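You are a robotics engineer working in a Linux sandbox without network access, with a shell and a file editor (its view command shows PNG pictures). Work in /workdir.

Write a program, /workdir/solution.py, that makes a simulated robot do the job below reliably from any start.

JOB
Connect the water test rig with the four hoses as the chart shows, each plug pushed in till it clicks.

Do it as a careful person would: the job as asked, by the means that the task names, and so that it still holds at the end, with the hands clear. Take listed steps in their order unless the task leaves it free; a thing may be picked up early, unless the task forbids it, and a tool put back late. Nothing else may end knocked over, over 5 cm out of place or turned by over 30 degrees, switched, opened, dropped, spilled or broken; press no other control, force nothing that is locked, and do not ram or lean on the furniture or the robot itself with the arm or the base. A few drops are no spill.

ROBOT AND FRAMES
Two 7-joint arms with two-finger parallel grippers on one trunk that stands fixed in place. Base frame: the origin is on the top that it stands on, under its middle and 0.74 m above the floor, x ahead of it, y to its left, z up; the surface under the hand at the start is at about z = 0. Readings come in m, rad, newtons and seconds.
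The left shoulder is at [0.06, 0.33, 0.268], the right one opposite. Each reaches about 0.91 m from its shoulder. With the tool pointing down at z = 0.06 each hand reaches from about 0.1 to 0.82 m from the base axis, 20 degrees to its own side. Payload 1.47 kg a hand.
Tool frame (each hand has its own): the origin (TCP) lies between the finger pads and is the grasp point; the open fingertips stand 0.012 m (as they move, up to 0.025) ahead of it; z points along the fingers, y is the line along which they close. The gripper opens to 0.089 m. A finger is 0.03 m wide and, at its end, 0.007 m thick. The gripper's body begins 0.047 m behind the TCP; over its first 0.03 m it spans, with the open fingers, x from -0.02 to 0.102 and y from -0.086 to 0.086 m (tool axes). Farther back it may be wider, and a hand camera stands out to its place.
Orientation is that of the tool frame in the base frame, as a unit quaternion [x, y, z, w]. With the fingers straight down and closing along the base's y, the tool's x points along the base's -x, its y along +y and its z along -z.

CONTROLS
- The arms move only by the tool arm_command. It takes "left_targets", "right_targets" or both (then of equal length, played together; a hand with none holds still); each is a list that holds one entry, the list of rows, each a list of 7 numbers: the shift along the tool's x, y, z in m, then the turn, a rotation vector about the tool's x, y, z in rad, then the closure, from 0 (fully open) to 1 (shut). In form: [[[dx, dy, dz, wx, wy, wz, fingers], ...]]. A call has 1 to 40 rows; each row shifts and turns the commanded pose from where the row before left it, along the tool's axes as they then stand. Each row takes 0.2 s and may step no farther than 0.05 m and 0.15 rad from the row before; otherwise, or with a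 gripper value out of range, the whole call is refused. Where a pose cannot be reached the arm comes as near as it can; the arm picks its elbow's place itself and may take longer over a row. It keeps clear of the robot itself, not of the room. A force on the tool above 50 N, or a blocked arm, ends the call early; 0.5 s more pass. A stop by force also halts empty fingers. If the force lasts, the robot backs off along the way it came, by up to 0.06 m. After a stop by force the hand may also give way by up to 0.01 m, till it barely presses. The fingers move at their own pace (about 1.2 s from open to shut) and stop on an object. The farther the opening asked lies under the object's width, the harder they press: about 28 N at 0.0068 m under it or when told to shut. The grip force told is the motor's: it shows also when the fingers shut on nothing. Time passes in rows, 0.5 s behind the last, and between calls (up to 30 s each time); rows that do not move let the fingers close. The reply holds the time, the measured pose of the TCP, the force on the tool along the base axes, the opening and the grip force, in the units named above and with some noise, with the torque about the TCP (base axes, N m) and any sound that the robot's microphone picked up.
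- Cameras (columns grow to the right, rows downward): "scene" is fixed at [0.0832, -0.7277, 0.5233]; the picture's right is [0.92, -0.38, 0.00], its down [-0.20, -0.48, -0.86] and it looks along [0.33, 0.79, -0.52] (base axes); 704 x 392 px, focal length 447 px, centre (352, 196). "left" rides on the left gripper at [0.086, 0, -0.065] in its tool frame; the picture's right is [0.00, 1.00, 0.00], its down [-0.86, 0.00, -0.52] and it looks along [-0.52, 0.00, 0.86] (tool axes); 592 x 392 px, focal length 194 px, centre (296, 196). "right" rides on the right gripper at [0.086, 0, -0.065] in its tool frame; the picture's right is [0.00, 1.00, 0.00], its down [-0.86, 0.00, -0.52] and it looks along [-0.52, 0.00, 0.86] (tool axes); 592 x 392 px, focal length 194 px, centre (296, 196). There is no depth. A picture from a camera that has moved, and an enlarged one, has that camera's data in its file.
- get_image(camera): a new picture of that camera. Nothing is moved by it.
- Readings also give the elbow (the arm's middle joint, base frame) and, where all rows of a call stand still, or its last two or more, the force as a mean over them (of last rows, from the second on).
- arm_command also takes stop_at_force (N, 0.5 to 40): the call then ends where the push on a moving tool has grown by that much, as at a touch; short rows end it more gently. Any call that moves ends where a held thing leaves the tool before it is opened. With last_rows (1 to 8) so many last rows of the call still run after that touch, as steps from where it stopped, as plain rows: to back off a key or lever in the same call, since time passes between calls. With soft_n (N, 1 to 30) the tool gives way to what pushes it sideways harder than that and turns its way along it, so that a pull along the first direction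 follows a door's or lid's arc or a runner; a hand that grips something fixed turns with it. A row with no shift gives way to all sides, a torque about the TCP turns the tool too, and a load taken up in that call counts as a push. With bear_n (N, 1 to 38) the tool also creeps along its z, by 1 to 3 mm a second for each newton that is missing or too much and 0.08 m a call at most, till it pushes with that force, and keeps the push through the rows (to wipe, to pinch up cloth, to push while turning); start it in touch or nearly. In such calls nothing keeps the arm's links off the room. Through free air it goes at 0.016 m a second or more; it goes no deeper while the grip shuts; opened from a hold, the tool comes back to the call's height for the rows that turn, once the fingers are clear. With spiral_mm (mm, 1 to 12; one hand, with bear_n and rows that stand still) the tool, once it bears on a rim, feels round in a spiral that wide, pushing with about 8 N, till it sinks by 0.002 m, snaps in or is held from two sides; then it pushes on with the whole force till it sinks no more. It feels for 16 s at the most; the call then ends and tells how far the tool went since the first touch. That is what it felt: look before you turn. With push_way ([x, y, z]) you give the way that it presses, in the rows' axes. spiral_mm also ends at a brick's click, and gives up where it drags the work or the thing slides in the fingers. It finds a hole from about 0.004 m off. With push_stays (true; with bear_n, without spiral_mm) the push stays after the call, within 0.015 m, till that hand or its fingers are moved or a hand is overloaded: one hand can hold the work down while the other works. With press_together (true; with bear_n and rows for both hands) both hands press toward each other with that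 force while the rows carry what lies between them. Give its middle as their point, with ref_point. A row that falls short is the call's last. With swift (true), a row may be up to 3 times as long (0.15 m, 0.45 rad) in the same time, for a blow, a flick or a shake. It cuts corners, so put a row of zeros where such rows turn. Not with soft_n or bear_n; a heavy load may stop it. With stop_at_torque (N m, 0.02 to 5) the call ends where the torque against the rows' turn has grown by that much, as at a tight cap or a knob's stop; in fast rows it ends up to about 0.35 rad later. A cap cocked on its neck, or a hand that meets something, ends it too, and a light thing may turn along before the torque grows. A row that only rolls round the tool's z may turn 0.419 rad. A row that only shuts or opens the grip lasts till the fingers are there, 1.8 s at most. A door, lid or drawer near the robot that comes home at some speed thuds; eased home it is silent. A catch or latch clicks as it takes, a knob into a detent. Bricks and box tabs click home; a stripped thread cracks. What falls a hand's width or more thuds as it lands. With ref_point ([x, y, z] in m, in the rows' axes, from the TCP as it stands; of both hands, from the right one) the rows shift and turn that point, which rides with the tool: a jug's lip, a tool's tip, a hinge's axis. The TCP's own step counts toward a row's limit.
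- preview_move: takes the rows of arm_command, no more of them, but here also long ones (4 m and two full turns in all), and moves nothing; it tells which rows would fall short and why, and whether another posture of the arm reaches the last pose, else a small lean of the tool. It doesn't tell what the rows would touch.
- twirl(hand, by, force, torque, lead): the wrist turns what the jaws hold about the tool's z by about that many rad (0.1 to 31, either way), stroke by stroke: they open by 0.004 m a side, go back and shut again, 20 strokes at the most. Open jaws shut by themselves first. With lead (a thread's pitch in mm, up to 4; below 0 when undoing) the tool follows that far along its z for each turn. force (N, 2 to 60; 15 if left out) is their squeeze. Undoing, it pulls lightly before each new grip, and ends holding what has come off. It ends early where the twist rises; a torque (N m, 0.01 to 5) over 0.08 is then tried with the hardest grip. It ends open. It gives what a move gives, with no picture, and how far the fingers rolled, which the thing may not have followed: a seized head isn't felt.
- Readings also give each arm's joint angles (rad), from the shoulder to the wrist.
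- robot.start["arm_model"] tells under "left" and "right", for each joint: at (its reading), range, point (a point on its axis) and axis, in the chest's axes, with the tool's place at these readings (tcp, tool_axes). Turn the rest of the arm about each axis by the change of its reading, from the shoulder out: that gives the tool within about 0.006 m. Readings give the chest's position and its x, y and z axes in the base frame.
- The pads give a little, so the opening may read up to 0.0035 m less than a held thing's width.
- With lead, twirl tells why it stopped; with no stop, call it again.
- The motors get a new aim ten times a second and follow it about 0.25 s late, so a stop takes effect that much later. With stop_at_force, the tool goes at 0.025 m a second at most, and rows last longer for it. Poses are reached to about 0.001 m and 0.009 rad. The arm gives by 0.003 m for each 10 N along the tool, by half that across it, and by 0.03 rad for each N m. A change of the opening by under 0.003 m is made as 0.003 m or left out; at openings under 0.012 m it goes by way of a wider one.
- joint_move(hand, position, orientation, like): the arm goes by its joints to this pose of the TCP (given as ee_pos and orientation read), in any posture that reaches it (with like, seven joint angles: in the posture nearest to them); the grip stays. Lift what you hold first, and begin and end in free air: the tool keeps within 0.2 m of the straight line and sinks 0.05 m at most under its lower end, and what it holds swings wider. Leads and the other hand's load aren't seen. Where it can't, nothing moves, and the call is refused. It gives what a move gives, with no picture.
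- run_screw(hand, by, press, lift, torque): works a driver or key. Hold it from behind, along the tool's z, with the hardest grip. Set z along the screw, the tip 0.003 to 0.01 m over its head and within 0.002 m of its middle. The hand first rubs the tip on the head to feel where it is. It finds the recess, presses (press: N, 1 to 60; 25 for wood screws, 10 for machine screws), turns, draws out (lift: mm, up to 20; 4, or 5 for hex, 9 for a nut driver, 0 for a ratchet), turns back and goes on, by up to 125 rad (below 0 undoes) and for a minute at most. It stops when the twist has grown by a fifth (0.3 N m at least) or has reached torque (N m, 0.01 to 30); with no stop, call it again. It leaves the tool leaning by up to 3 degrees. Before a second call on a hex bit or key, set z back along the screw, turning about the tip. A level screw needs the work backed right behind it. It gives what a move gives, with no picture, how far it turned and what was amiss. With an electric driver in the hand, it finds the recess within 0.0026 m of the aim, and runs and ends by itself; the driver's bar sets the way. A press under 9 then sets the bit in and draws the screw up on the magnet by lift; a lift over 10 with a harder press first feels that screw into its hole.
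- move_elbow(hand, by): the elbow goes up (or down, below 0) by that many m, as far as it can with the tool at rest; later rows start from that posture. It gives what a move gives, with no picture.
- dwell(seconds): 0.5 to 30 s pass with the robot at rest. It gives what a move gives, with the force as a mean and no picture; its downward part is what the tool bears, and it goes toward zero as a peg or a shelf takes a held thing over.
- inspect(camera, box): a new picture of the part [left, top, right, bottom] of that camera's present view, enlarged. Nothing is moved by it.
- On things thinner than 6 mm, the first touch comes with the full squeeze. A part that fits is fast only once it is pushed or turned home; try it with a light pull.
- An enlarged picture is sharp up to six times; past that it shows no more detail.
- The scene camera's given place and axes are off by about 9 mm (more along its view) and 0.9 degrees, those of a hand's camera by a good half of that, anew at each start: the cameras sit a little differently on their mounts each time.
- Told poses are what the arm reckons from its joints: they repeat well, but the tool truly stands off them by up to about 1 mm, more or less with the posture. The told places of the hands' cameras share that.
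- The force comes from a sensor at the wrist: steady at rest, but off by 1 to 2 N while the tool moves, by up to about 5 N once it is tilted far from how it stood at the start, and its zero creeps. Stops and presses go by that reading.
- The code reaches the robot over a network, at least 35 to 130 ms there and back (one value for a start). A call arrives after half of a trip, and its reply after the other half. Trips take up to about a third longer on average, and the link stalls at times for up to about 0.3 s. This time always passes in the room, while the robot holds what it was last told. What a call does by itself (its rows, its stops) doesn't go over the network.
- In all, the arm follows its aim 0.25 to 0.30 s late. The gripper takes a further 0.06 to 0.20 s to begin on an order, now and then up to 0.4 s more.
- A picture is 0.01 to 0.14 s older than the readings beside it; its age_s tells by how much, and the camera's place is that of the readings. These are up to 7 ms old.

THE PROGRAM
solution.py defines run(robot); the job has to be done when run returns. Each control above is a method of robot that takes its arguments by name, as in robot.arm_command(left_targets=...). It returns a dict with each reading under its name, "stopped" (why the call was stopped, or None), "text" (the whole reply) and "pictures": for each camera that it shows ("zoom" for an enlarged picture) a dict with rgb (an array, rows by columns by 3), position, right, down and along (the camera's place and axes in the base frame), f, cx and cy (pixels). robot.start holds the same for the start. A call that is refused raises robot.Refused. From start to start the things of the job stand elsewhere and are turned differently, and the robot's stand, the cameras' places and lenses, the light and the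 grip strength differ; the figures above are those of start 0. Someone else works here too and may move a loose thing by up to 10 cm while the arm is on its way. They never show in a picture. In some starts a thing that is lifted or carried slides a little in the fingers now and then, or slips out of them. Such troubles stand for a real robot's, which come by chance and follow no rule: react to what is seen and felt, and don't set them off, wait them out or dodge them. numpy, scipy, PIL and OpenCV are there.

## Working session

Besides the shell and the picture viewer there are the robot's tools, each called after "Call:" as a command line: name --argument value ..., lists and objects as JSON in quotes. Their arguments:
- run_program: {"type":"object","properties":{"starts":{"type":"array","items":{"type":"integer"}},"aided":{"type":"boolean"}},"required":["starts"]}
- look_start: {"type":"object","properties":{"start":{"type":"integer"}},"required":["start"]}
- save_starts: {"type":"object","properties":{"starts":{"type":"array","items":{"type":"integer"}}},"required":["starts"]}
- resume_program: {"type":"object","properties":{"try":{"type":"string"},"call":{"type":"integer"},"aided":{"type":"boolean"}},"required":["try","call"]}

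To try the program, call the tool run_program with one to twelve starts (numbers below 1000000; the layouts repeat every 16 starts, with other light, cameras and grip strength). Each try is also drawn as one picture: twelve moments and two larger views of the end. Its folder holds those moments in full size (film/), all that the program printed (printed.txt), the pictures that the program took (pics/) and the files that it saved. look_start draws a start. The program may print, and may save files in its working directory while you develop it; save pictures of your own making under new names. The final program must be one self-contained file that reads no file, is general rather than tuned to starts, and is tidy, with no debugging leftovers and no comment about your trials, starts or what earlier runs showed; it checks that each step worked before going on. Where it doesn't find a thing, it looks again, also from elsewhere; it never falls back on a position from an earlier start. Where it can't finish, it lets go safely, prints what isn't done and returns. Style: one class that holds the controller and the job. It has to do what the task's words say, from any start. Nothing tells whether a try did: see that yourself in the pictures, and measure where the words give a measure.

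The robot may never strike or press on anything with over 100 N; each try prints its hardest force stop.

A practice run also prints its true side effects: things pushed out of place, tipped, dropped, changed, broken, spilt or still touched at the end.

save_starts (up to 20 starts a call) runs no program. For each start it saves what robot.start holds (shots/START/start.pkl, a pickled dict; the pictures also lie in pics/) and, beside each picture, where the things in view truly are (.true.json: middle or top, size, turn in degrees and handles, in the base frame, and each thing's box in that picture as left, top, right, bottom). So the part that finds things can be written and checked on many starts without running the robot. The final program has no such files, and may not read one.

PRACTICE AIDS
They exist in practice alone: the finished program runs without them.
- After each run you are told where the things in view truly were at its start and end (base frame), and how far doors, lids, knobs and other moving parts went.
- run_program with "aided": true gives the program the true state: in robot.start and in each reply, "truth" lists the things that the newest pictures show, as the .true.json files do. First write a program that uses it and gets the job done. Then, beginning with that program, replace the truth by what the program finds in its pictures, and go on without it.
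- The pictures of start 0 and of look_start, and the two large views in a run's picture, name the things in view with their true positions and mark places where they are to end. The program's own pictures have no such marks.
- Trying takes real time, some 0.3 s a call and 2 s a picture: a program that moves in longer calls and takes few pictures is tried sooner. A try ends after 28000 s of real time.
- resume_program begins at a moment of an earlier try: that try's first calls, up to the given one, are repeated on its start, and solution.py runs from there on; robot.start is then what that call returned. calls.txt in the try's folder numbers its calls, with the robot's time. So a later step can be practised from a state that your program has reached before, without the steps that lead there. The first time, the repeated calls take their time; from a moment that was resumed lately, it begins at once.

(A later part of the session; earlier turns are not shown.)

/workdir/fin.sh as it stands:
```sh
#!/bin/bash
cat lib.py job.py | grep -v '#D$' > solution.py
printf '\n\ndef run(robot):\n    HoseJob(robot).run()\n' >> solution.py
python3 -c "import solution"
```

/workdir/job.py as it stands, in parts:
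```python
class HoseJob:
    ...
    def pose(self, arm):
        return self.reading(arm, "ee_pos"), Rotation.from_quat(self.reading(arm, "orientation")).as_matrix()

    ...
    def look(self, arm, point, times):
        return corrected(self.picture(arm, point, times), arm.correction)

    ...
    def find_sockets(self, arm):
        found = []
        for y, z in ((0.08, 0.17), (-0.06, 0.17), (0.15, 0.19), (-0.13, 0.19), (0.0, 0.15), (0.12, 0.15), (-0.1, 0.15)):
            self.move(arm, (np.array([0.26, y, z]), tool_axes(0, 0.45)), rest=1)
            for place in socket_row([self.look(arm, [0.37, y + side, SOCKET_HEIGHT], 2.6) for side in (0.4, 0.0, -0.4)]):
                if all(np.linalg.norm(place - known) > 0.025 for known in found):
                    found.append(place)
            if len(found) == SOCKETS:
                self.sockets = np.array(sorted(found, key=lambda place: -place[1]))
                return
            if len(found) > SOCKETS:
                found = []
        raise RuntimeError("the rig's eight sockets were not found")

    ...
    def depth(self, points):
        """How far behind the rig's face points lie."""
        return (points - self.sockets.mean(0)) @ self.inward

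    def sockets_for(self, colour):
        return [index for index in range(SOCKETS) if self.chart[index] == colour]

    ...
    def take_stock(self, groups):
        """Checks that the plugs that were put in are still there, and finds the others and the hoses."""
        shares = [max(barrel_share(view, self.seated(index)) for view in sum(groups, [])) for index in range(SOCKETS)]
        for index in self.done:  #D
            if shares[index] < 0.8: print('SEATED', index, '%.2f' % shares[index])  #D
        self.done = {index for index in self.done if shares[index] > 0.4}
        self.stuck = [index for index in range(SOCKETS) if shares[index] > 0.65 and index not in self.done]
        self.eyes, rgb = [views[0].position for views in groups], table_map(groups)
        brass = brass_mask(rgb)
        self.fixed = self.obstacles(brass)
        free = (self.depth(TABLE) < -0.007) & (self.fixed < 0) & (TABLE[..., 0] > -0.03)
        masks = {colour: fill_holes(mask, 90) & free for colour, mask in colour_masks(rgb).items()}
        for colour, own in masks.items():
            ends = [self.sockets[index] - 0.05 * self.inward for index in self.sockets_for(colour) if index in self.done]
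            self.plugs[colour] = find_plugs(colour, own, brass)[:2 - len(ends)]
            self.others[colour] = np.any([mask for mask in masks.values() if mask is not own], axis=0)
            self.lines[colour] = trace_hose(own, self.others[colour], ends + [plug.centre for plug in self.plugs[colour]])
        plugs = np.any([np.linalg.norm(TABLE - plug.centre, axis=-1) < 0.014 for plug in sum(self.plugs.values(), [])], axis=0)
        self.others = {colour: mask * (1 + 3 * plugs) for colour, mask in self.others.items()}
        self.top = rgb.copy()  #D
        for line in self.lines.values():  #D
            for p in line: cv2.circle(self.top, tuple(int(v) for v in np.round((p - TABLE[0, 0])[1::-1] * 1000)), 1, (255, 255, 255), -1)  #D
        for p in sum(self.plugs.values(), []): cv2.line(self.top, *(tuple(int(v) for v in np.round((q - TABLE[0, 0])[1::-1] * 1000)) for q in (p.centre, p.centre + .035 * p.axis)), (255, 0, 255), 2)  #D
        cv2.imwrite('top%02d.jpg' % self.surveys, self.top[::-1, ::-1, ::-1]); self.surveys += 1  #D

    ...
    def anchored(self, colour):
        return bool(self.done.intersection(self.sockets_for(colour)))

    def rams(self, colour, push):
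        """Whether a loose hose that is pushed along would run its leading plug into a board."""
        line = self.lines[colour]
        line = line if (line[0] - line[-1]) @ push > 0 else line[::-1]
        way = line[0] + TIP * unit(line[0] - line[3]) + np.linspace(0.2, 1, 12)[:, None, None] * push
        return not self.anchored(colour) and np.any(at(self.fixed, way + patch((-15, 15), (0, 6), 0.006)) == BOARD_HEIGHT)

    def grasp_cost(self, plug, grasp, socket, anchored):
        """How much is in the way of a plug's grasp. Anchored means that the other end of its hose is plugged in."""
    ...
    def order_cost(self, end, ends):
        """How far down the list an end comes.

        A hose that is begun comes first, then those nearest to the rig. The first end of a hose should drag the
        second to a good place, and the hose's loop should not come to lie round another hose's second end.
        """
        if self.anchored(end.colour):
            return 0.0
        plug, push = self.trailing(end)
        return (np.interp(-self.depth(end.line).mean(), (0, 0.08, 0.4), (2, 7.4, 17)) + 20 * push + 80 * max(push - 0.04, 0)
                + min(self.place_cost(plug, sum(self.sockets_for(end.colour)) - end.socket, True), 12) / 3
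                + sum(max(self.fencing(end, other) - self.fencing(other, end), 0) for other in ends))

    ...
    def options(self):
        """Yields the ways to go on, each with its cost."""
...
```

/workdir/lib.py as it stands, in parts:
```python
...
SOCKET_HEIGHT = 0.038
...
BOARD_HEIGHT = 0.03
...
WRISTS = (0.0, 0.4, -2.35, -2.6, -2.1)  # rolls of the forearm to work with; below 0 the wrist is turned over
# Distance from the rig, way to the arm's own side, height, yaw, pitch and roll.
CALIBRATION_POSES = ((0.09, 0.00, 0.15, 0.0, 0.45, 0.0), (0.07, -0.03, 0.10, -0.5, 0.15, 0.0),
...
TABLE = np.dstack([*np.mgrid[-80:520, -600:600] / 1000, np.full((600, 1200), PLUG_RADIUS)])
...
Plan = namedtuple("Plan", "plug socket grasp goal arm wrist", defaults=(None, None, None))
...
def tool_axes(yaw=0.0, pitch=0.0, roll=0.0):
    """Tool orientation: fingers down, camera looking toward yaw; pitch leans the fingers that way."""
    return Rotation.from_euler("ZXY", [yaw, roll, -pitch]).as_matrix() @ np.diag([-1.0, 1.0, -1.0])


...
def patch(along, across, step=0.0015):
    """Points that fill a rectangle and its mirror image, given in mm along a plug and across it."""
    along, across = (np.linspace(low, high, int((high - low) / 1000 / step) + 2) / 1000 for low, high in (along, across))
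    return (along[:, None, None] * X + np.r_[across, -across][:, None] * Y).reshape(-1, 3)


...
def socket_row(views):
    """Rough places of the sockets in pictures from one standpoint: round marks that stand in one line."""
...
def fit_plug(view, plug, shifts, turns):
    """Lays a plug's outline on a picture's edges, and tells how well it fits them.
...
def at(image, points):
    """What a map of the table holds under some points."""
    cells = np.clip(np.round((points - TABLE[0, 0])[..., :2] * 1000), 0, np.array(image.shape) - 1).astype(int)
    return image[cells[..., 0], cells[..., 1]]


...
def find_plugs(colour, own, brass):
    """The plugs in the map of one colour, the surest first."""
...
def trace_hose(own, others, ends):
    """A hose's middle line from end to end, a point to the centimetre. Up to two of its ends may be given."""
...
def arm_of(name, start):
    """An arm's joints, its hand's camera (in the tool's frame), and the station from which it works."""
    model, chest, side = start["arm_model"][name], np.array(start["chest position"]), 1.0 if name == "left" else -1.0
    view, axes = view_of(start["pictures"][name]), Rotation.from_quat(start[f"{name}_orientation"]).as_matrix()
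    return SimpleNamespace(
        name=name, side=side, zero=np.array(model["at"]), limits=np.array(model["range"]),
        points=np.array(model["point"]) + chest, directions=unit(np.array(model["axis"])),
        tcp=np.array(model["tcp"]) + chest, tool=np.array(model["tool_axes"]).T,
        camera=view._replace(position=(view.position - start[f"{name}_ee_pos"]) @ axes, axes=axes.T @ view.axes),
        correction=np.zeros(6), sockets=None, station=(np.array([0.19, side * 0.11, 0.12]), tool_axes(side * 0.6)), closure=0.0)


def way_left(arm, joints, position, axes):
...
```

```bash
cd /workdir && sed -n 330,660p job.py
```

```text
                continue
            angle = swing * np.sign(end.line[0, 1] - pivot[1])
            plug = swung(stretch_of(end, steps), pivot, angle)
            size, spring = 0.08 * abs(steps) + 2 * abs(swing), 10 * anchored * max(plug.axis @ self.inward - 0.25, 0)
            cost = 2.5 + size + shifted * (1.5 - size) + self.place_cost(plug, end.socket, anchored) + spring
            reach = 9 if anchored or swing else len(stretches)
            for (number, stretch), sense in product(enumerate(stretches[:reach]), (1, -1)):
                pull, stretch = -0.01 * steps * stretch.axis, stretch._replace(axis=sense * stretch.axis)
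                goal = swung(stretch._replace(centre=stretch.centre + pull), pivot, angle)
                start, _, finish = shift_poses(stretch, goal)
                if (self.clears(grasp_poses(stretch)[0], GAP + 0.004) and self.clears(finish, GAP + 0.01)
                        and not self.rams(end.colour, pull)):
                    passed = [((start[0] + finish[0]) / 2, start[1]), finish]
                    yield (cost + number / reach + self.crowding(end.colour, start) @ (40, 40)
                           + sum(self.crowding(end.colour, pose) @ (3, 3) for pose in passed),
                           Plan(stretch, end.socket, (0, 0), goal))

    def options(self):
        """Yields the ways to go on, each with its cost."""
        for socket in self.stuck:
            plug = self.seated(socket, 0.005)
            yield 5.0 * len(self.tried_at(plug)) - 1, Plan(plug, socket, (0, 0))
        ends = list(self.loose_ends())
        for end in ends:
            due = self.order_cost(end, ends)
            print('   cost', end.colour, end.socket, '%.1f' % due, [np.round([self.grasp_cost(p, s, end.socket, self.anchored(end.colour)) for s in GRASPS[:35]], 1).reshape(7, 5).min(1) for p in self.plugs[end.colour] if np.linalg.norm(p.centre - end.line[0]) < 0.01])  #D
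            grasps = [(self.grasp_cost(plug, grasp, end.socket, self.anchored(end.colour)), Plan(plug, end.socket, grasp))
                      for plug in self.plugs[end.colour] if np.linalg.norm(plug.centre - end.line[0]) < 0.01
                      for grasp in GRASPS]
            for cost, plan in grasps + list(self.shifts(end)):
                if cost < 25:
                    yield due + cost + self.repeat_cost(plan), plan

    def tried_at(self, plug):
        return [plan for plan in self.tried
                if plan.plug.colour == plug.colour and np.linalg.norm(plan.plug.centre - plug.centre) < 0.025]

    def repeat_cost(self, plan):
        """What has been tried in the same place costs more, and the more so the more alike it was."""
        return sum(0.5 + 1.5 * (np.sign(old.grasp[0]) == np.sign(plan.grasp[0])) + (old.grasp == plan.grasp)
                   for old in self.tried_at(plan.plug))

    def ready_pose(self, socket):
        """Where the hand holds a plug a little in front of a socket."""
        position = self.sockets[socket] - (TIP + GRIP_BACK + 0.022) * self.inward + GRIP_DEPTH * Z
        return position, tool_axes(yaw_of(self.inward))

    def lift_poses(self, colour, pose):
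        """The way up from a grasp. A pin on which another hose may lie is first drawn out from under that."""
        position, axes = pose
        drawn = position + 0.04 * axes[:, 0] + 0.006 * Z, axes
        near = at(self.others[colour], position + patch((-40, 10), (0, 14)) @ axes.T).mean() > 0.01
        if near and self.clears(drawn, GAP) and not self.rams(colour, drawn[0] - position):
            return [drawn, above(drawn)]
        return [above(pose)]

    def assign(self, plan, poses):
        """The plan with an arm and a posture that reach all its poses, or None."""
        arms = sorted(self.arms, key=lambda arm: -arm.side * (poses[0][0][1] + poses[-1][0][1]))
        used = Counter((old.wrist < 0, old.arm.name) for old in self.tried_at(plan.plug))
        for wrist, arm in sorted(product(WRISTS, arms), key=lambda way: used[way[0] < 0, way[1].name]):
            if reaches(arm, wrist, poses):
                return plan._replace(arm=arm, wrist=wrist)
        return None

    def choose(self):
        """The cheapest option that an arm can carry out, with that arm and its posture, or None."""
        for cost, plan in sorted(self.options(), key=lambda option: option[0])[:400]:
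            poses, ready = grasp_poses(plan.plug, plan.grasp), self.ready_pose(plan.socket)
            if plan.goal:
                poses += shift_poses(plan.plug, plan.goal)
            else:
                poses += self.lift_poses(plan.plug.colour, poses[-1])
                poses += [above(ready), ready, (ready[0] + 0.04 * self.inward, ready[1])]
            plan = self.assign(plan, poses)
            if plan:
                arm, wrist = plan.arm, plan.wrist  #D
                print('PLAN', plan.plug.colour, *[f'[{p.centre[0] * 1000:.0f} {p.centre[1] * 1000:.0f} {np.degrees(yaw_of(p.axis)):.0f}]' for p in (plan.plug, plan.goal) if p], 'socket', plan.socket, 'comb%.0f' % (plan.grasp[0] * 1000) if plan.grasp[0] else '', 'lean%.2f' % plan.grasp[1] if plan.grasp[1] else '', arm.name[0].upper() + 'f' * (wrist < 0), 'cost %.1f' % cost, 'call', self.calls)  #D
                return plan
        return None

    # ---- handling plugs and hoses

    def step_in(self, arm, wrist):
        """Takes the other hand aside and this one to its station, in the posture that the work needs."""
        other = next(other for other in self.arms if other is not arm)
        self.swing(other, np.array([0.3, other.side * 0.38, 0.36]), tool_axes(other.side * 0.6, -0.54))
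        self.open_to(arm, GAP)
        self.swing(arm, *arm.station)
        if wrist:
            self.swing(arm, *arm.station, wrist)

    def step_out(self, arm):
        """Lets go, and takes the hand up and back to its station. A hose that hangs on a finger is stripped off."""
        self.open_to(arm, GAP + 0.004)
        for force, back, sway in ((5, 0.1, 0.5), (6, 0.16, -0.5), (8, 0.06, -0.9), (10, 0.13, 0.9), (12, 0.2, 0.0)):
            start = above(self.pose(arm), 0.125)
            stopped = self.move(arm, start, approach_poses(arm, start)[0], arm.station, step=0.02, stop_at_force=force)
            if not stopped or "force" not in stopped:
                break
            print('NOTE caught', self.reading(arm, 'contact_force')); self.look(arm, self.pose(arm)[0], 2)  #D
            place = start[0] - (self.depth(start[0]) + back) * self.inward
            self.move(arm, above((place, tool_axes(sway)), 0.075), step=0.02, stop_at_force=8)
        if abs(self.reading(arm, "joint angles")[4]) > 1:
            self.swing(arm, *arm.station)

    def locate(self, arm, plug, doubt, rise=0.0):
        """A close look at a plug that may have moved along itself, or hang raised. Also tells how well it shows."""
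        ray, across = min((eye - plug.centre for eye in self.eyes), key=np.linalg.norm), np.cross(Z, plug.axis)
        plug = plug._replace(centre=plug.centre + rise * ray / ray[2])
        shifts = np.array([doubt * plug.axis, 0.002 * across, (0.004 if rise else 0.002) * ray / ray[2]])
        seen, score = fit_plug(self.look(arm, plug.centre, 3.5), plug, shifts, np.array([0.08 * across, (0.05 + 5 * rise) * Z]))  #D
        if rise: print('NOTE raised %.0f %.0f %.2f' % (seen.centre[2] * 1000, np.degrees(seen.axis[2]), score))  #D
        self.log[-1].update(guess=tuple(plug), fit=tuple(seen))  #D
        print('   table fit', np.round((seen.centre - plug.centre) * 1000, 1), 'yaw %.1f tilt %.1f score %.2f' % (np.degrees(wrap(yaw_of(seen.axis) - yaw_of(plug.axis))), np.degrees(seen.axis[2]), score))  #D
        return seen, score  #D
        return fit_plug(self.look(arm, plug.centre, 3.5), plug, shifts, np.array([0.08 * across, (0.05 + 5 * rise) * Z]))

    def check_grip(self, arm, radius):
        if abs(self.reading(arm, "finger_gap") - 2 * radius) > 0.002:
            raise RuntimeError("the fingers do not hold what they should")

    def come_down(self, arm, pose):
        """Lowers the hand gently to a pose, as far as the fingers get."""
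        self.go(arm, above(pose, pose[0][2] + 0.044), step=0.01)
        self.move(arm, pose, step=0.004, stop_at_force=6)

    def slide_to(self, arm, pose):
        self.move(arm, above(pose, self.pose(arm)[0][2] + 0.0005), step=0.005, stop_at_force=8)

    def grip(self, arm, pose, radius):
        """Settles the fingers round a plug or a hose and shuts them on it."""
        self.move(arm, pose, step=0.002, stop_at_force=6)
        print('   down', np.round((self.pose(arm)[0] - pose[0]) * 1000, 1))  #D
        if np.linalg.norm(self.pose(arm)[0] - pose[0]) > 0.011:
            raise RuntimeError("the fingers did not get down")
        self.open_to(arm, 0.0)
        self.check_grip(arm, radius)

    def pick_up(self, plan):
        """Grips a plug on the table, and returns it in the tool's frame."""
        arm, (plug, score) = plan.arm, self.locate(plan.arm, plan.plug, 0.0025)
        if score < 0.6:
            raised = [self.locate(arm, plan.plug, 0.0025, rise) for rise in (0.012, 0.024, 0.036)]
            plug, score = max([(plug, score + 0.03)] + raised, key=lambda fit: fit[1])
        if score < 0.5:
            raise RuntimeError("the plug is not where it was")
        first, last = grasp_poses(plug, plan.grasp)
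        self.come_down(arm, first)
        if plan.grasp[0]:
            self.slide_to(arm, last)
            dragged = (self.locate(arm, plug, 0.005)[0].centre - plug.centre) @ last[1][:, 0]
            print('NOTE dragged %.1f' % (dragged * 1000))  #D
            if abs(dragged) > 0.003:
                last = last[0] + dragged * last[1][:, 0], last[1]
                self.slide_to(arm, last)
        self.grip(arm, last, PLUG_RADIUS)
        depth = self.pose(arm)[0][2] - max(plug.centre[2] - 0.002, PLUG_RADIUS)
        slope = plug.axis[2] if abs(plug.axis[2]) > 0.1 else 0.0
        return Plug(plug.colour, depth * Z - GRIP_BACK * X, -unit(X + slope * Z))

    def sight(self, arm, held, socket):
        """From one standpoint, finds both the held plug (given and returned in the tool's frame) and the socket's mouth."""
        position, axes = self.pose(arm)
        back, across, down = axes.T
        plug = Plug(held.colour, position + axes @ held.centre, axes @ held.axis)
        view = self.look(arm, plug.centre - 0.006 * back, 3.6)
        ray = unit(plug.centre - view.position)
        seen, score = fit_plug(view, plug, np.array([0.003 * np.cross(ray, across), 0.002 * ray, 0.0007 * across]),
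                               np.array([0.07 * down, 0.01 * across]))
        known = arm.sockets[socket]
        mouth = socket_near(self.look(arm, known, 3.6), known, self.inward, 0.008, MOUTH_RADIUS)
        self.log[-1].update(guess=tuple(plug), fit=tuple(seen))  #D
        print('   hand fit', np.round((seen.centre - position) @ axes * 1000, 1), 'tilt %.1f score %.2f' % (np.degrees(seen.axis @ down), score), 'mouth', None if mouth is None else np.round((mouth - arm.sockets[socket])[1:] * 1000, 1), [(np.round((t['centre'] - position) @ axes * 1000, 1), t['tilt']) for t in self.log[-1]['truth'] or [] if t['name'] == held.colour + ' hose plug' and np.linalg.norm(t['centre'] - position) < 0.05] or '')  #D
        held = Plug(held.colour, (seen.centre - position) @ axes, seen.axis @ axes)
        if score < 0.46 or held.centre[0] > -0.005:
            raise RuntimeError("the plug does not sit well in the fingers")
        if mouth is None:
            return held, known
        ray = unit(mouth - view.position)
        return held, mouth + ((known - mouth) @ ray) * ray

    def heard(self, *words):
        return any(word in sound for sound in self.sounds for word in words)

    def press(self, arm, zero, force, limit):
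        """Pushes the held plug (pulls it, with a force below 0) step by step, giving way to the sides.

        Ends at that force, at any sound, or after a way of limit. Tells whether the force was reached.
        """
        way, start, sounds = np.sign(force) * self.inward, self.pose(arm)[0], len(self.sounds)
        for _ in range(30):
            (position, axes), load = self.pose(arm), self.reading(arm, "contact_force") - zero
            missing = abs(force) + load @ way
            if missing < 0 or len(self.sounds) > sounds or (position - start) @ way > limit:
                return missing < 0
            step = np.clip(GIVE[0] * missing, 0.001, 0.0025) * way + GIVE * (load - (load @ way) * way)
            self.move(arm, (position + step, axes), step=0.002)
            if self.reading(arm, "finger_gap") < PLUG_RADIUS:
                raise RuntimeError("the plug slipped out of the fingers")
        return False

    def push_home(self, arm, held, socket, feel):
        """From the ready pose, pushes the held plug into its socket. Tells whether it clicked and stood a light pull.

        Where the pin stops early, or with feel, the hand feels round for the mouth. A plug that binds is rocked.
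        """
        held, mouth = self.sight(arm, held, socket)
        axes = tool_axes(yaw_of(self.inward), np.clip(0.045 + 0.7 * held.axis[2], -0.15, 0.25))
        touch = mouth + SAG * Z - axes @ (held.centre + TIP * held.axis)
        self.move(arm, (touch - 0.01 * self.inward, axes), step=0.004, stop_at_force=10)
        zero = self.reading(arm, "contact_force")
        self.sounds.clear()
        self.move(arm, (touch - 0.004 * self.inward, axes), step=0.004, stop_at_force=6)
        self.press(arm, zero, 7, 0.022)
        print('   first', np.round((self.pose(arm)[0] - touch)[0] * 1000, 1))  #D
        if not self.heard("snap", "click") and (feel or (self.pose(arm)[0] - touch) @ self.inward < 0.0048):
            self.move(arm, rest=2, bear_n=10, spiral_mm=6, push_way=(self.inward @ axes).tolist())
            print('NOTE spiral', np.round((self.pose(arm)[0] - touch) * 1000, 1))  #D
        for angle in (0.0, 0.06, -0.12, 0.18, -0.24):
            if angle and not self.heard("snap", "click"):
                print('NOTE rock', angle)  #D
                (position, axes), turn = self.pose(arm), Rotation.from_rotvec(angle * np.cross(self.inward, Z)).as_matrix()
                pin = mouth + 0.008 * self.inward
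                self.move(arm, (pin + turn @ (position - pin), turn @ axes), turn=0.025)
            if not self.heard("snap", "click"):
                self.press(arm, zero, 26 + 20 * abs(angle), 0.02)
        print('   pushed', np.round((self.pose(arm)[0] - touch) * 1000, 1), self.heard("snap", "click"))  #D
        holds = self.press(arm, zero, -2, 0.008)
        return holds and self.heard("snap", "click") and not self.heard("pop")

    def draw_back(self, arm):
        """Draws the held plug's pin straight out of a socket."""
        position, axes = self.pose(arm)
        self.go(arm, (position - 0.02 * self.inward, axes), step=0.002, stop_at_force=30)

    def plug_in(self, plan):
        """Takes a plug to its socket and pushes it home. One that will not go in is laid back."""
        arm, ready, held = plan.arm, self.ready_pose(plan.socket), self.pick_up(plan)
        if self.pose(arm)[0][2] > SOCKET_HEIGHT + 0.008 and self.depth(self.pose(arm)[0]) > -TIP - GRIP_BACK:
            self.draw_back(arm)
        taken = self.pose(arm)
        try:
            self.go(arm, *self.lift_poses(held.colour, taken), above(ready), step=0.02, turn=0.1, stop_at_force=7)
            for attempt in range(3):
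                self.go(arm, ready, step=0.005, rest=1, stop_at_force=15)
                self.check_grip(arm, PLUG_RADIUS)
                if self.push_home(arm, held, plan.socket, attempt > 0):
                    self.done.add(plan.socket)
                    return
                self.draw_back(arm)
            raise RuntimeError("the plug did not go in")
        except RuntimeError:
            if self.reading(arm, "finger_gap") > HOSE_RADIUS:
                self.move(arm, above(self.pose(arm)), above(taken), step=0.02, turn=0.1, stop_at_force=15)
                self.move(arm, above(self.pose(arm), taken[0][2] + 0.002), step=0.005, stop_at_force=5)
            raise

    def shift_hose(self, plan):
        pose = grasp_poses(plan.plug)[0]
        self.come_down(plan.arm, pose)
        self.grip(plan.arm, pose, HOSE_RADIUS)
        self.move(plan.arm, *shift_poses(plan.plug, plan.goal), step=0.005, stop_at_force=7)

    def firm_up(self, plan):
        """Presses a seated plug once more: a tug on its hose may have drawn it out a little."""
        pose = grasp_poses(plan.plug)[0]
        self.come_down(plan.arm, pose)
        zero = self.reading(plan.arm, "contact_force")
        self.grip(plan.arm, pose, PLUG_RADIUS)
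        p0 = self.pose(plan.arm)[0]; f0 = self.reading(plan.arm, "contact_force") - zero  #D
        self.sounds.clear()
        self.press(plan.arm, zero, 24, 0.014)
        if not self.press(plan.arm, zero, -2, 0.014) or self.heard("pop"):
            self.done.remove(plan.socket)
            raise RuntimeError("the plug has come loose")
        self.press(plan.arm, zero, 12, 0.01)
        self.press(plan.arm, zero, -0.1, 0.003)
        print('NOTE firm %.1f Fy %.0f' % ((self.pose(plan.arm)[0] - p0)[0] * 1000, f0[1]), *self.sounds)  #D
        self.firm.add(plan.socket)

    def carry_out(self, plan, work):
        self.tried.append(plan)
        try:
            self.step_in(plan.arm, plan.wrist)
            self.go(plan.arm, *approach_poses(plan.arm, grasp_poses(plan.plug, plan.grasp)[0]), rest=1)
            if plan.arm.side * self.reading(plan.arm, "elbow")[1] > ELBOW_OUT + 0.01:
                self.swing(plan.arm, plan.arm.station[0] + 0.05 * Z, plan.arm.station[1])
                raise RuntimeError("the elbow swung out too far")
            work(plan)
        except RuntimeError as failure:
            print(f"{plan.plug.colour} hose: {failure}; looking again")
        self.step_out(plan.arm)

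    def connect_all(self):
        idle = 0
        while True:
            self.survey(idle)
            if len(self.done & self.firm) == SOCKETS:
                return
            if idle > 4 or len(self.tried) >= 7 * SOCKETS:
                raise RuntimeError("no further plug could be pushed home")
            plan = self.choose()
            idle = 0 if plan else idle + 1
            if plan:
                self.firm.clear()
                self.carry_out(plan, self.shift_hose if plan.goal else self.plug_in)
            elif len(self.done) == SOCKETS:
                for socket in sorted(self.done - self.firm):
                    plan = self.assign(Plan(self.seated(socket), socket, (0, 0)), grasp_poses(self.seated(socket)))
                    if plan:
                        self.carry_out(plan, self.firm_up)

    def run(self):
        try:
            self.study_rig()
            self.connect_all()
            print("All eight plugs are in as the chart shows.")
        except (RuntimeError, self.robot.Refused) as failure:
            sure = self.firm if len(self.done) == SOCKETS else self.done
            missing = [f"socket {index + 1}" + (f" ({self.chart[index]})" if self.chart else "")
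                       for index in range(SOCKETS) if index not in sure]
            print(f"Not done: {failure}. Not connected, counted from the left: {', '.join(missing)}.")
            for arm in self.arms:
                self.open_to(arm, GAP + 0.007)
                position, axes = self.pose(arm)
                self.move(arm, (position + max(0.2 - position[2], 0) * Z, axes))
```

```bash
cd /workdir && cp job.py job_v6.py && cp lib.py lib_v6.py && cp solution.py solution_v6.py && python3 - <<'E'
def rep(f,a,b):
    s=open(f).read(); assert s.count(a)==1,(f,a,s.count(a)); open(f,'w').write(s.replace(a,b))
rep('lib.py','''    along, across = (np.linspace(low, high, int((high - low) / 1000 / step) + 2) / 1000 for low, high in (along, across))
''','''    along, across = (np.linspace(low, high, int((high - low) / 1000 / step) + 2) / 1000
                     for low, high in (along, across))
''')
rep('lib.py','''        correction=np.zeros(6), sockets=None, station=(np.array([0.19, side * 0.11, 0.12]), tool_axes(side * 0.6)), closure=0.0)
''','''        station=(np.array([0.19, side * 0.11, 0.12]), tool_axes(side * 0.6)),
        correction=np.zeros(6), sockets=None, closure=0.0)
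''')
rep('job.py','''        for y, z in ((0.08, 0.17), (-0.06, 0.17), (0.15, 0.19), (-0.13, 0.19), (0.0, 0.15), (0.12, 0.15), (-0.1, 0.15)):
''','''        for y, z in SEARCH_PLACES:
''')
rep('lib.py','''# Distance from the rig, way''','''# Way to the left and height from which the hand looks for the sockets.
SEARCH_PLACES = ((0.08, 0.17), (-0.06, 0.17), (0.15, 0.19), (-0.13, 0.19), (0.0, 0.15), (0.12, 0.15), (-0.1, 0.15))
# Distance from the rig, way''')
rep('job.py','''            for place in socket_row([self.look(arm, [0.37, y + side, SOCKET_HEIGHT], 2.6) for side in (0.4, 0.0, -0.4)]):
''','''            views = [self.look(arm, [0.37, y + side, SOCKET_HEIGHT], 2.6) for side in (0.4, 0.0, -0.4)]
            for place in socket_row(views):
''')
rep('job.py','''            ends = [self.sockets[index] - 0.05 * self.inward for index in self.sockets_for(colour) if index in self.done]
            self.plugs[colour] = find_plugs(colour, own, brass)[:2 - len(ends)]
''','''            taken = [self.sockets[index] for index in self.sockets_for(colour) if index in self.done]
            self.plugs[colour] = find_plugs(colour, own, brass)[:2 - len(taken)]
            ends = [place - 0.05 * self.inward for place in taken] + [plug.centre for plug in self.plugs[colour]]
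''')
rep('job.py','''trace_hose(own, self.others[colour], ends + [plug.centre for plug in self.plugs[colour]])
        plugs = np.any([np.linalg.norm(TABLE - plug.centre, axis=-1) < 0.014 for plug in sum(self.plugs.values(), [])], axis=0)
''','''trace_hose(own, self.others[colour], ends)
        loose = sum(self.plugs.values(), [])
        plugs = np.any([np.linalg.norm(TABLE - plug.centre, axis=-1) < 0.014 for plug in loose], axis=0)
''')
rep('job.py','''        return not self.anchored(colour) and np.any(at(self.fixed, way + patch((-15, 15), (0, 6), 0.006)) == BOARD_HEIGHT)
''','''        heights = at(self.fixed, way + patch((-15, 15), (0, 6), 0.006))
        return not self.anchored(colour) and np.any(heights == BOARD_HEIGHT)
''')
rep('job.py','''        return (np.interp(-self.depth(end.line).mean(), (0, 0.08, 0.4), (2, 7.4, 17)) + 20 * push + 80 * max(push - 0.04, 0)
''','''        return (np.interp(-self.depth(end.line).mean(), (0, 0.08, 0.4), (2, 7.4, 17))
                + 20 * push + 80 * max(push - 0.04, 0)
''')
rep('job.py','''            due = self.order_cost(end, ends)
''','''            due, anchored = self.order_cost(end, ends), self.anchored(end.colour)
''')
rep('job.py','''            grasps = [(self.grasp_cost(plug, grasp, end.socket, self.anchored(end.colour)), Plan(plug, end.socket, grasp))
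''','''            grasps = [(self.grasp_cost(plug, grasp, end.socket, anchored), Plan(plug, end.socket, grasp))
''')
rep('job.py','''        return fit_plug(self.look(arm, plug.centre, 3.5), plug, shifts, np.array([0.08 * across, (0.05 + 5 * rise) * Z]))
''','''        turns = np.array([0.08 * across, (0.05 + 5 * rise) * Z])
        return fit_plug(self.look(arm, plug.centre, 3.5), plug, shifts, turns)
''')
rep('job.py','''"""From one standpoint, finds both the held plug (given and returned in the tool's frame) and the socket's mouth."""''',
'''"""From one standpoint, finds both the held plug (in the tool's frame) and the socket's mouth."""''')
rep('job.py','''        for cost, plan in sorted(self.options(), key=lambda option: option[0])[:400]:''','''        for _, plan in sorted(self.options(), key=lambda option: option[0])[:400]:''')
rep('job.py',"""'cost %.1f' % cost, 'call'""","""'cost %.1f' % _, 'call'""")
E
./fin.sh; awk 'length>120 {print FNR": "$0}' solution.py; python3 lint.py; grep -n -i "#D\|print(\|imwrite\|open(" solution.py
```

```text
1018:                 (position, axes), turn = self.pose(arm), Rotation.from_rotvec(angle * np.cross(self.inward, Z)).as_matrix()
unused def __init__
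['print(f"{plan.plug.colour} hose: {failure}; looking again")', 'print("All eight plugs are in as the chart shows.")', 'print(f"Not done: {failure}. Not connected, counted from the left: {\', \'.join(missing)}.")']
1084:            print(f"{plan.plug.colour} hose: {failure}; looking again")
1110:            print("All eight plugs are in as the chart shows.")
1115:            print(f"Not done: {failure}. Not connected, counted from the left: {', '.join(missing)}.")
```

```bash
cd /workdir && python3 - <<'E'
def rep(f,a,b):
    s=open(f).read(); assert s.count(a)==1,(f,a,s.count(a)); open(f,'w').write(s.replace(a,b))
rep('job.py','''                (position, axes), turn = self.pose(arm), Rotation.from_rotvec(angle * np.cross(self.inward, Z)).as_matrix()
                pin = mouth + 0.008 * self.inward
''','''                (position, axes), pin = self.pose(arm), mouth + 0.008 * self.inward
                turn = Rotation.from_rotvec(angle * np.cross(self.inward, Z)).as_matrix()
''')
E
./fin.sh; awk 'length>120 {print FNR": "$0}' solution.py; diff solution_v6.py solution.py; md5sum solution.py; ls runs | tail -5
```

```text
44a45,46
> # Way to the left and height from which the hand looks for the sockets.
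> SEARCH_PLACES = ((0.08, 0.17), (-0.06, 0.17), (0.15, 0.19), (-0.13, 0.19), (0.0, 0.15), (0.12, 0.15), (-0.1, 0.15))
88c90,91
<     along, across = (np.linspace(low, high, int((high - low) / 1000 / step) + 2) / 1000 for low, high in (along, across))
---
>     along, across = (np.linspace(low, high, int((high - low) / 1000 / step) + 2) / 1000
>                      for low, high in (along, across))
439c442,443
<         correction=np.zeros(6), sockets=None, station=(np.array([0.19, side * 0.11, 0.12]), tool_axes(side * 0.6)), closure=0.0)
---
>         station=(np.array([0.19, side * 0.11, 0.12]), tool_axes(side * 0.6)),
>         correction=np.zeros(6), sockets=None, closure=0.0)
602c606
<         for y, z in ((0.08, 0.17), (-0.06, 0.17), (0.15, 0.19), (-0.13, 0.19), (0.0, 0.15), (0.12, 0.15), (-0.1, 0.15)):
---
>         for y, z in SEARCH_PLACES:
604c608,609
<             for place in socket_row([self.look(arm, [0.37, y + side, SOCKET_HEIGHT], 2.6) for side in (0.4, 0.0, -0.4)]):
---
>             views = [self.look(arm, [0.37, y + side, SOCKET_HEIGHT], 2.6) for side in (0.4, 0.0, -0.4)]
>             for place in socket_row(views):
685,686c690,692
<             ends = [self.sockets[index] - 0.05 * self.inward for index in self.sockets_for(colour) if index in self.done]
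<             self.plugs[colour] = find_plugs(colour, own, brass)[:2 - len(ends)]
---
>             taken = [self.sockets[index] for index in self.sockets_for(colour) if index in self.done]
>             self.plugs[colour] = find_plugs(colour, own, brass)[:2 - len(taken)]
>             ends = [place - 0.05 * self.inward for place in taken] + [plug.centre for plug in self.plugs[colour]]
688,689c694,696
<             self.lines[colour] = trace_hose(own, self.others[colour], ends + [plug.centre for plug in self.plugs[colour]])
<         plugs = np.any([np.linalg.norm(TABLE - plug.centre, axis=-1) < 0.014 for plug in sum(self.plugs.values(), [])], axis=0)
---
>             self.lines[colour] = trace_hose(own, self.others[colour], ends)
>         loose = sum(self.plugs.values(), [])
>         plugs = np.any([np.linalg.norm(TABLE - plug.centre, axis=-1) < 0.014 for plug in loose], axis=0)
736c743,744
<         return not self.anchored(colour) and np.any(at(self.fixed, way + patch((-15, 15), (0, 6), 0.006)) == BOARD_HEIGHT)
---
>         heights = at(self.fixed, way + patch((-15, 15), (0, 6), 0.006))
>         return not self.anchored(colour) and np.any(heights == BOARD_HEIGHT)
787c795,796
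<         return (np.interp(-self.depth(end.line).mean(), (0, 0.08, 0.4), (2, 7.4, 17)) + 20 * push + 80 * max(push - 0.04, 0)
---
>         return (np.interp(-self.depth(end.line).mean(), (0, 0.08, 0.4), (2, 7.4, 17))
>                 + 20 * push + 80 * max(push - 0.04, 0)
826,827c835,836
<             due = self.order_cost(end, ends)
<             grasps = [(self.grasp_cost(plug, grasp, end.socket, self.anchored(end.colour)), Plan(plug, end.socket, grasp))
---
>             due, anchored = self.order_cost(end, ends), self.anchored(end.colour)
>             grasps = [(self.grasp_cost(plug, grasp, end.socket, anchored), Plan(plug, end.socket, grasp))
868c877
<         for cost, plan in sorted(self.options(), key=lambda option: option[0])[:400]:
---
>         for _, plan in sorted(self.options(), key=lambda option: option[0])[:400]:
909c918,919
<         return fit_plug(self.look(arm, plug.centre, 3.5), plug, shifts, np.array([0.08 * across, (0.05 + 5 * rise) * Z]))
---
>         turns = np.array([0.08 * across, (0.05 + 5 * rise) * Z])
>         return fit_plug(self.look(arm, plug.centre, 3.5), plug, shifts, turns)
953c963
<         """From one standpoint, finds both the held plug (given and returned in the tool's frame) and the socket's mouth."""
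---
>         """From one standpoint, finds both the held plug (in the tool's frame) and the socket's mouth."""
1008,1009c1018,1019
<                 (position, axes), turn = self.pose(arm), Rotation.from_rotvec(angle * np.cross(self.inward, Z)).as_matrix()
<                 pin = mouth + 0.008 * self.inward
---
>                 (position, axes), pin = self.pose(arm), mouth + 0.008 * self.inward
>                 turn = Rotation.from_rotvec(angle * np.cross(self.inward, Z)).as_matrix()
323e0a2b6ad59f5dddd42c96233110d1  solution.py
036_start79
036_start87
036_start89
036_start90
037_start90
```

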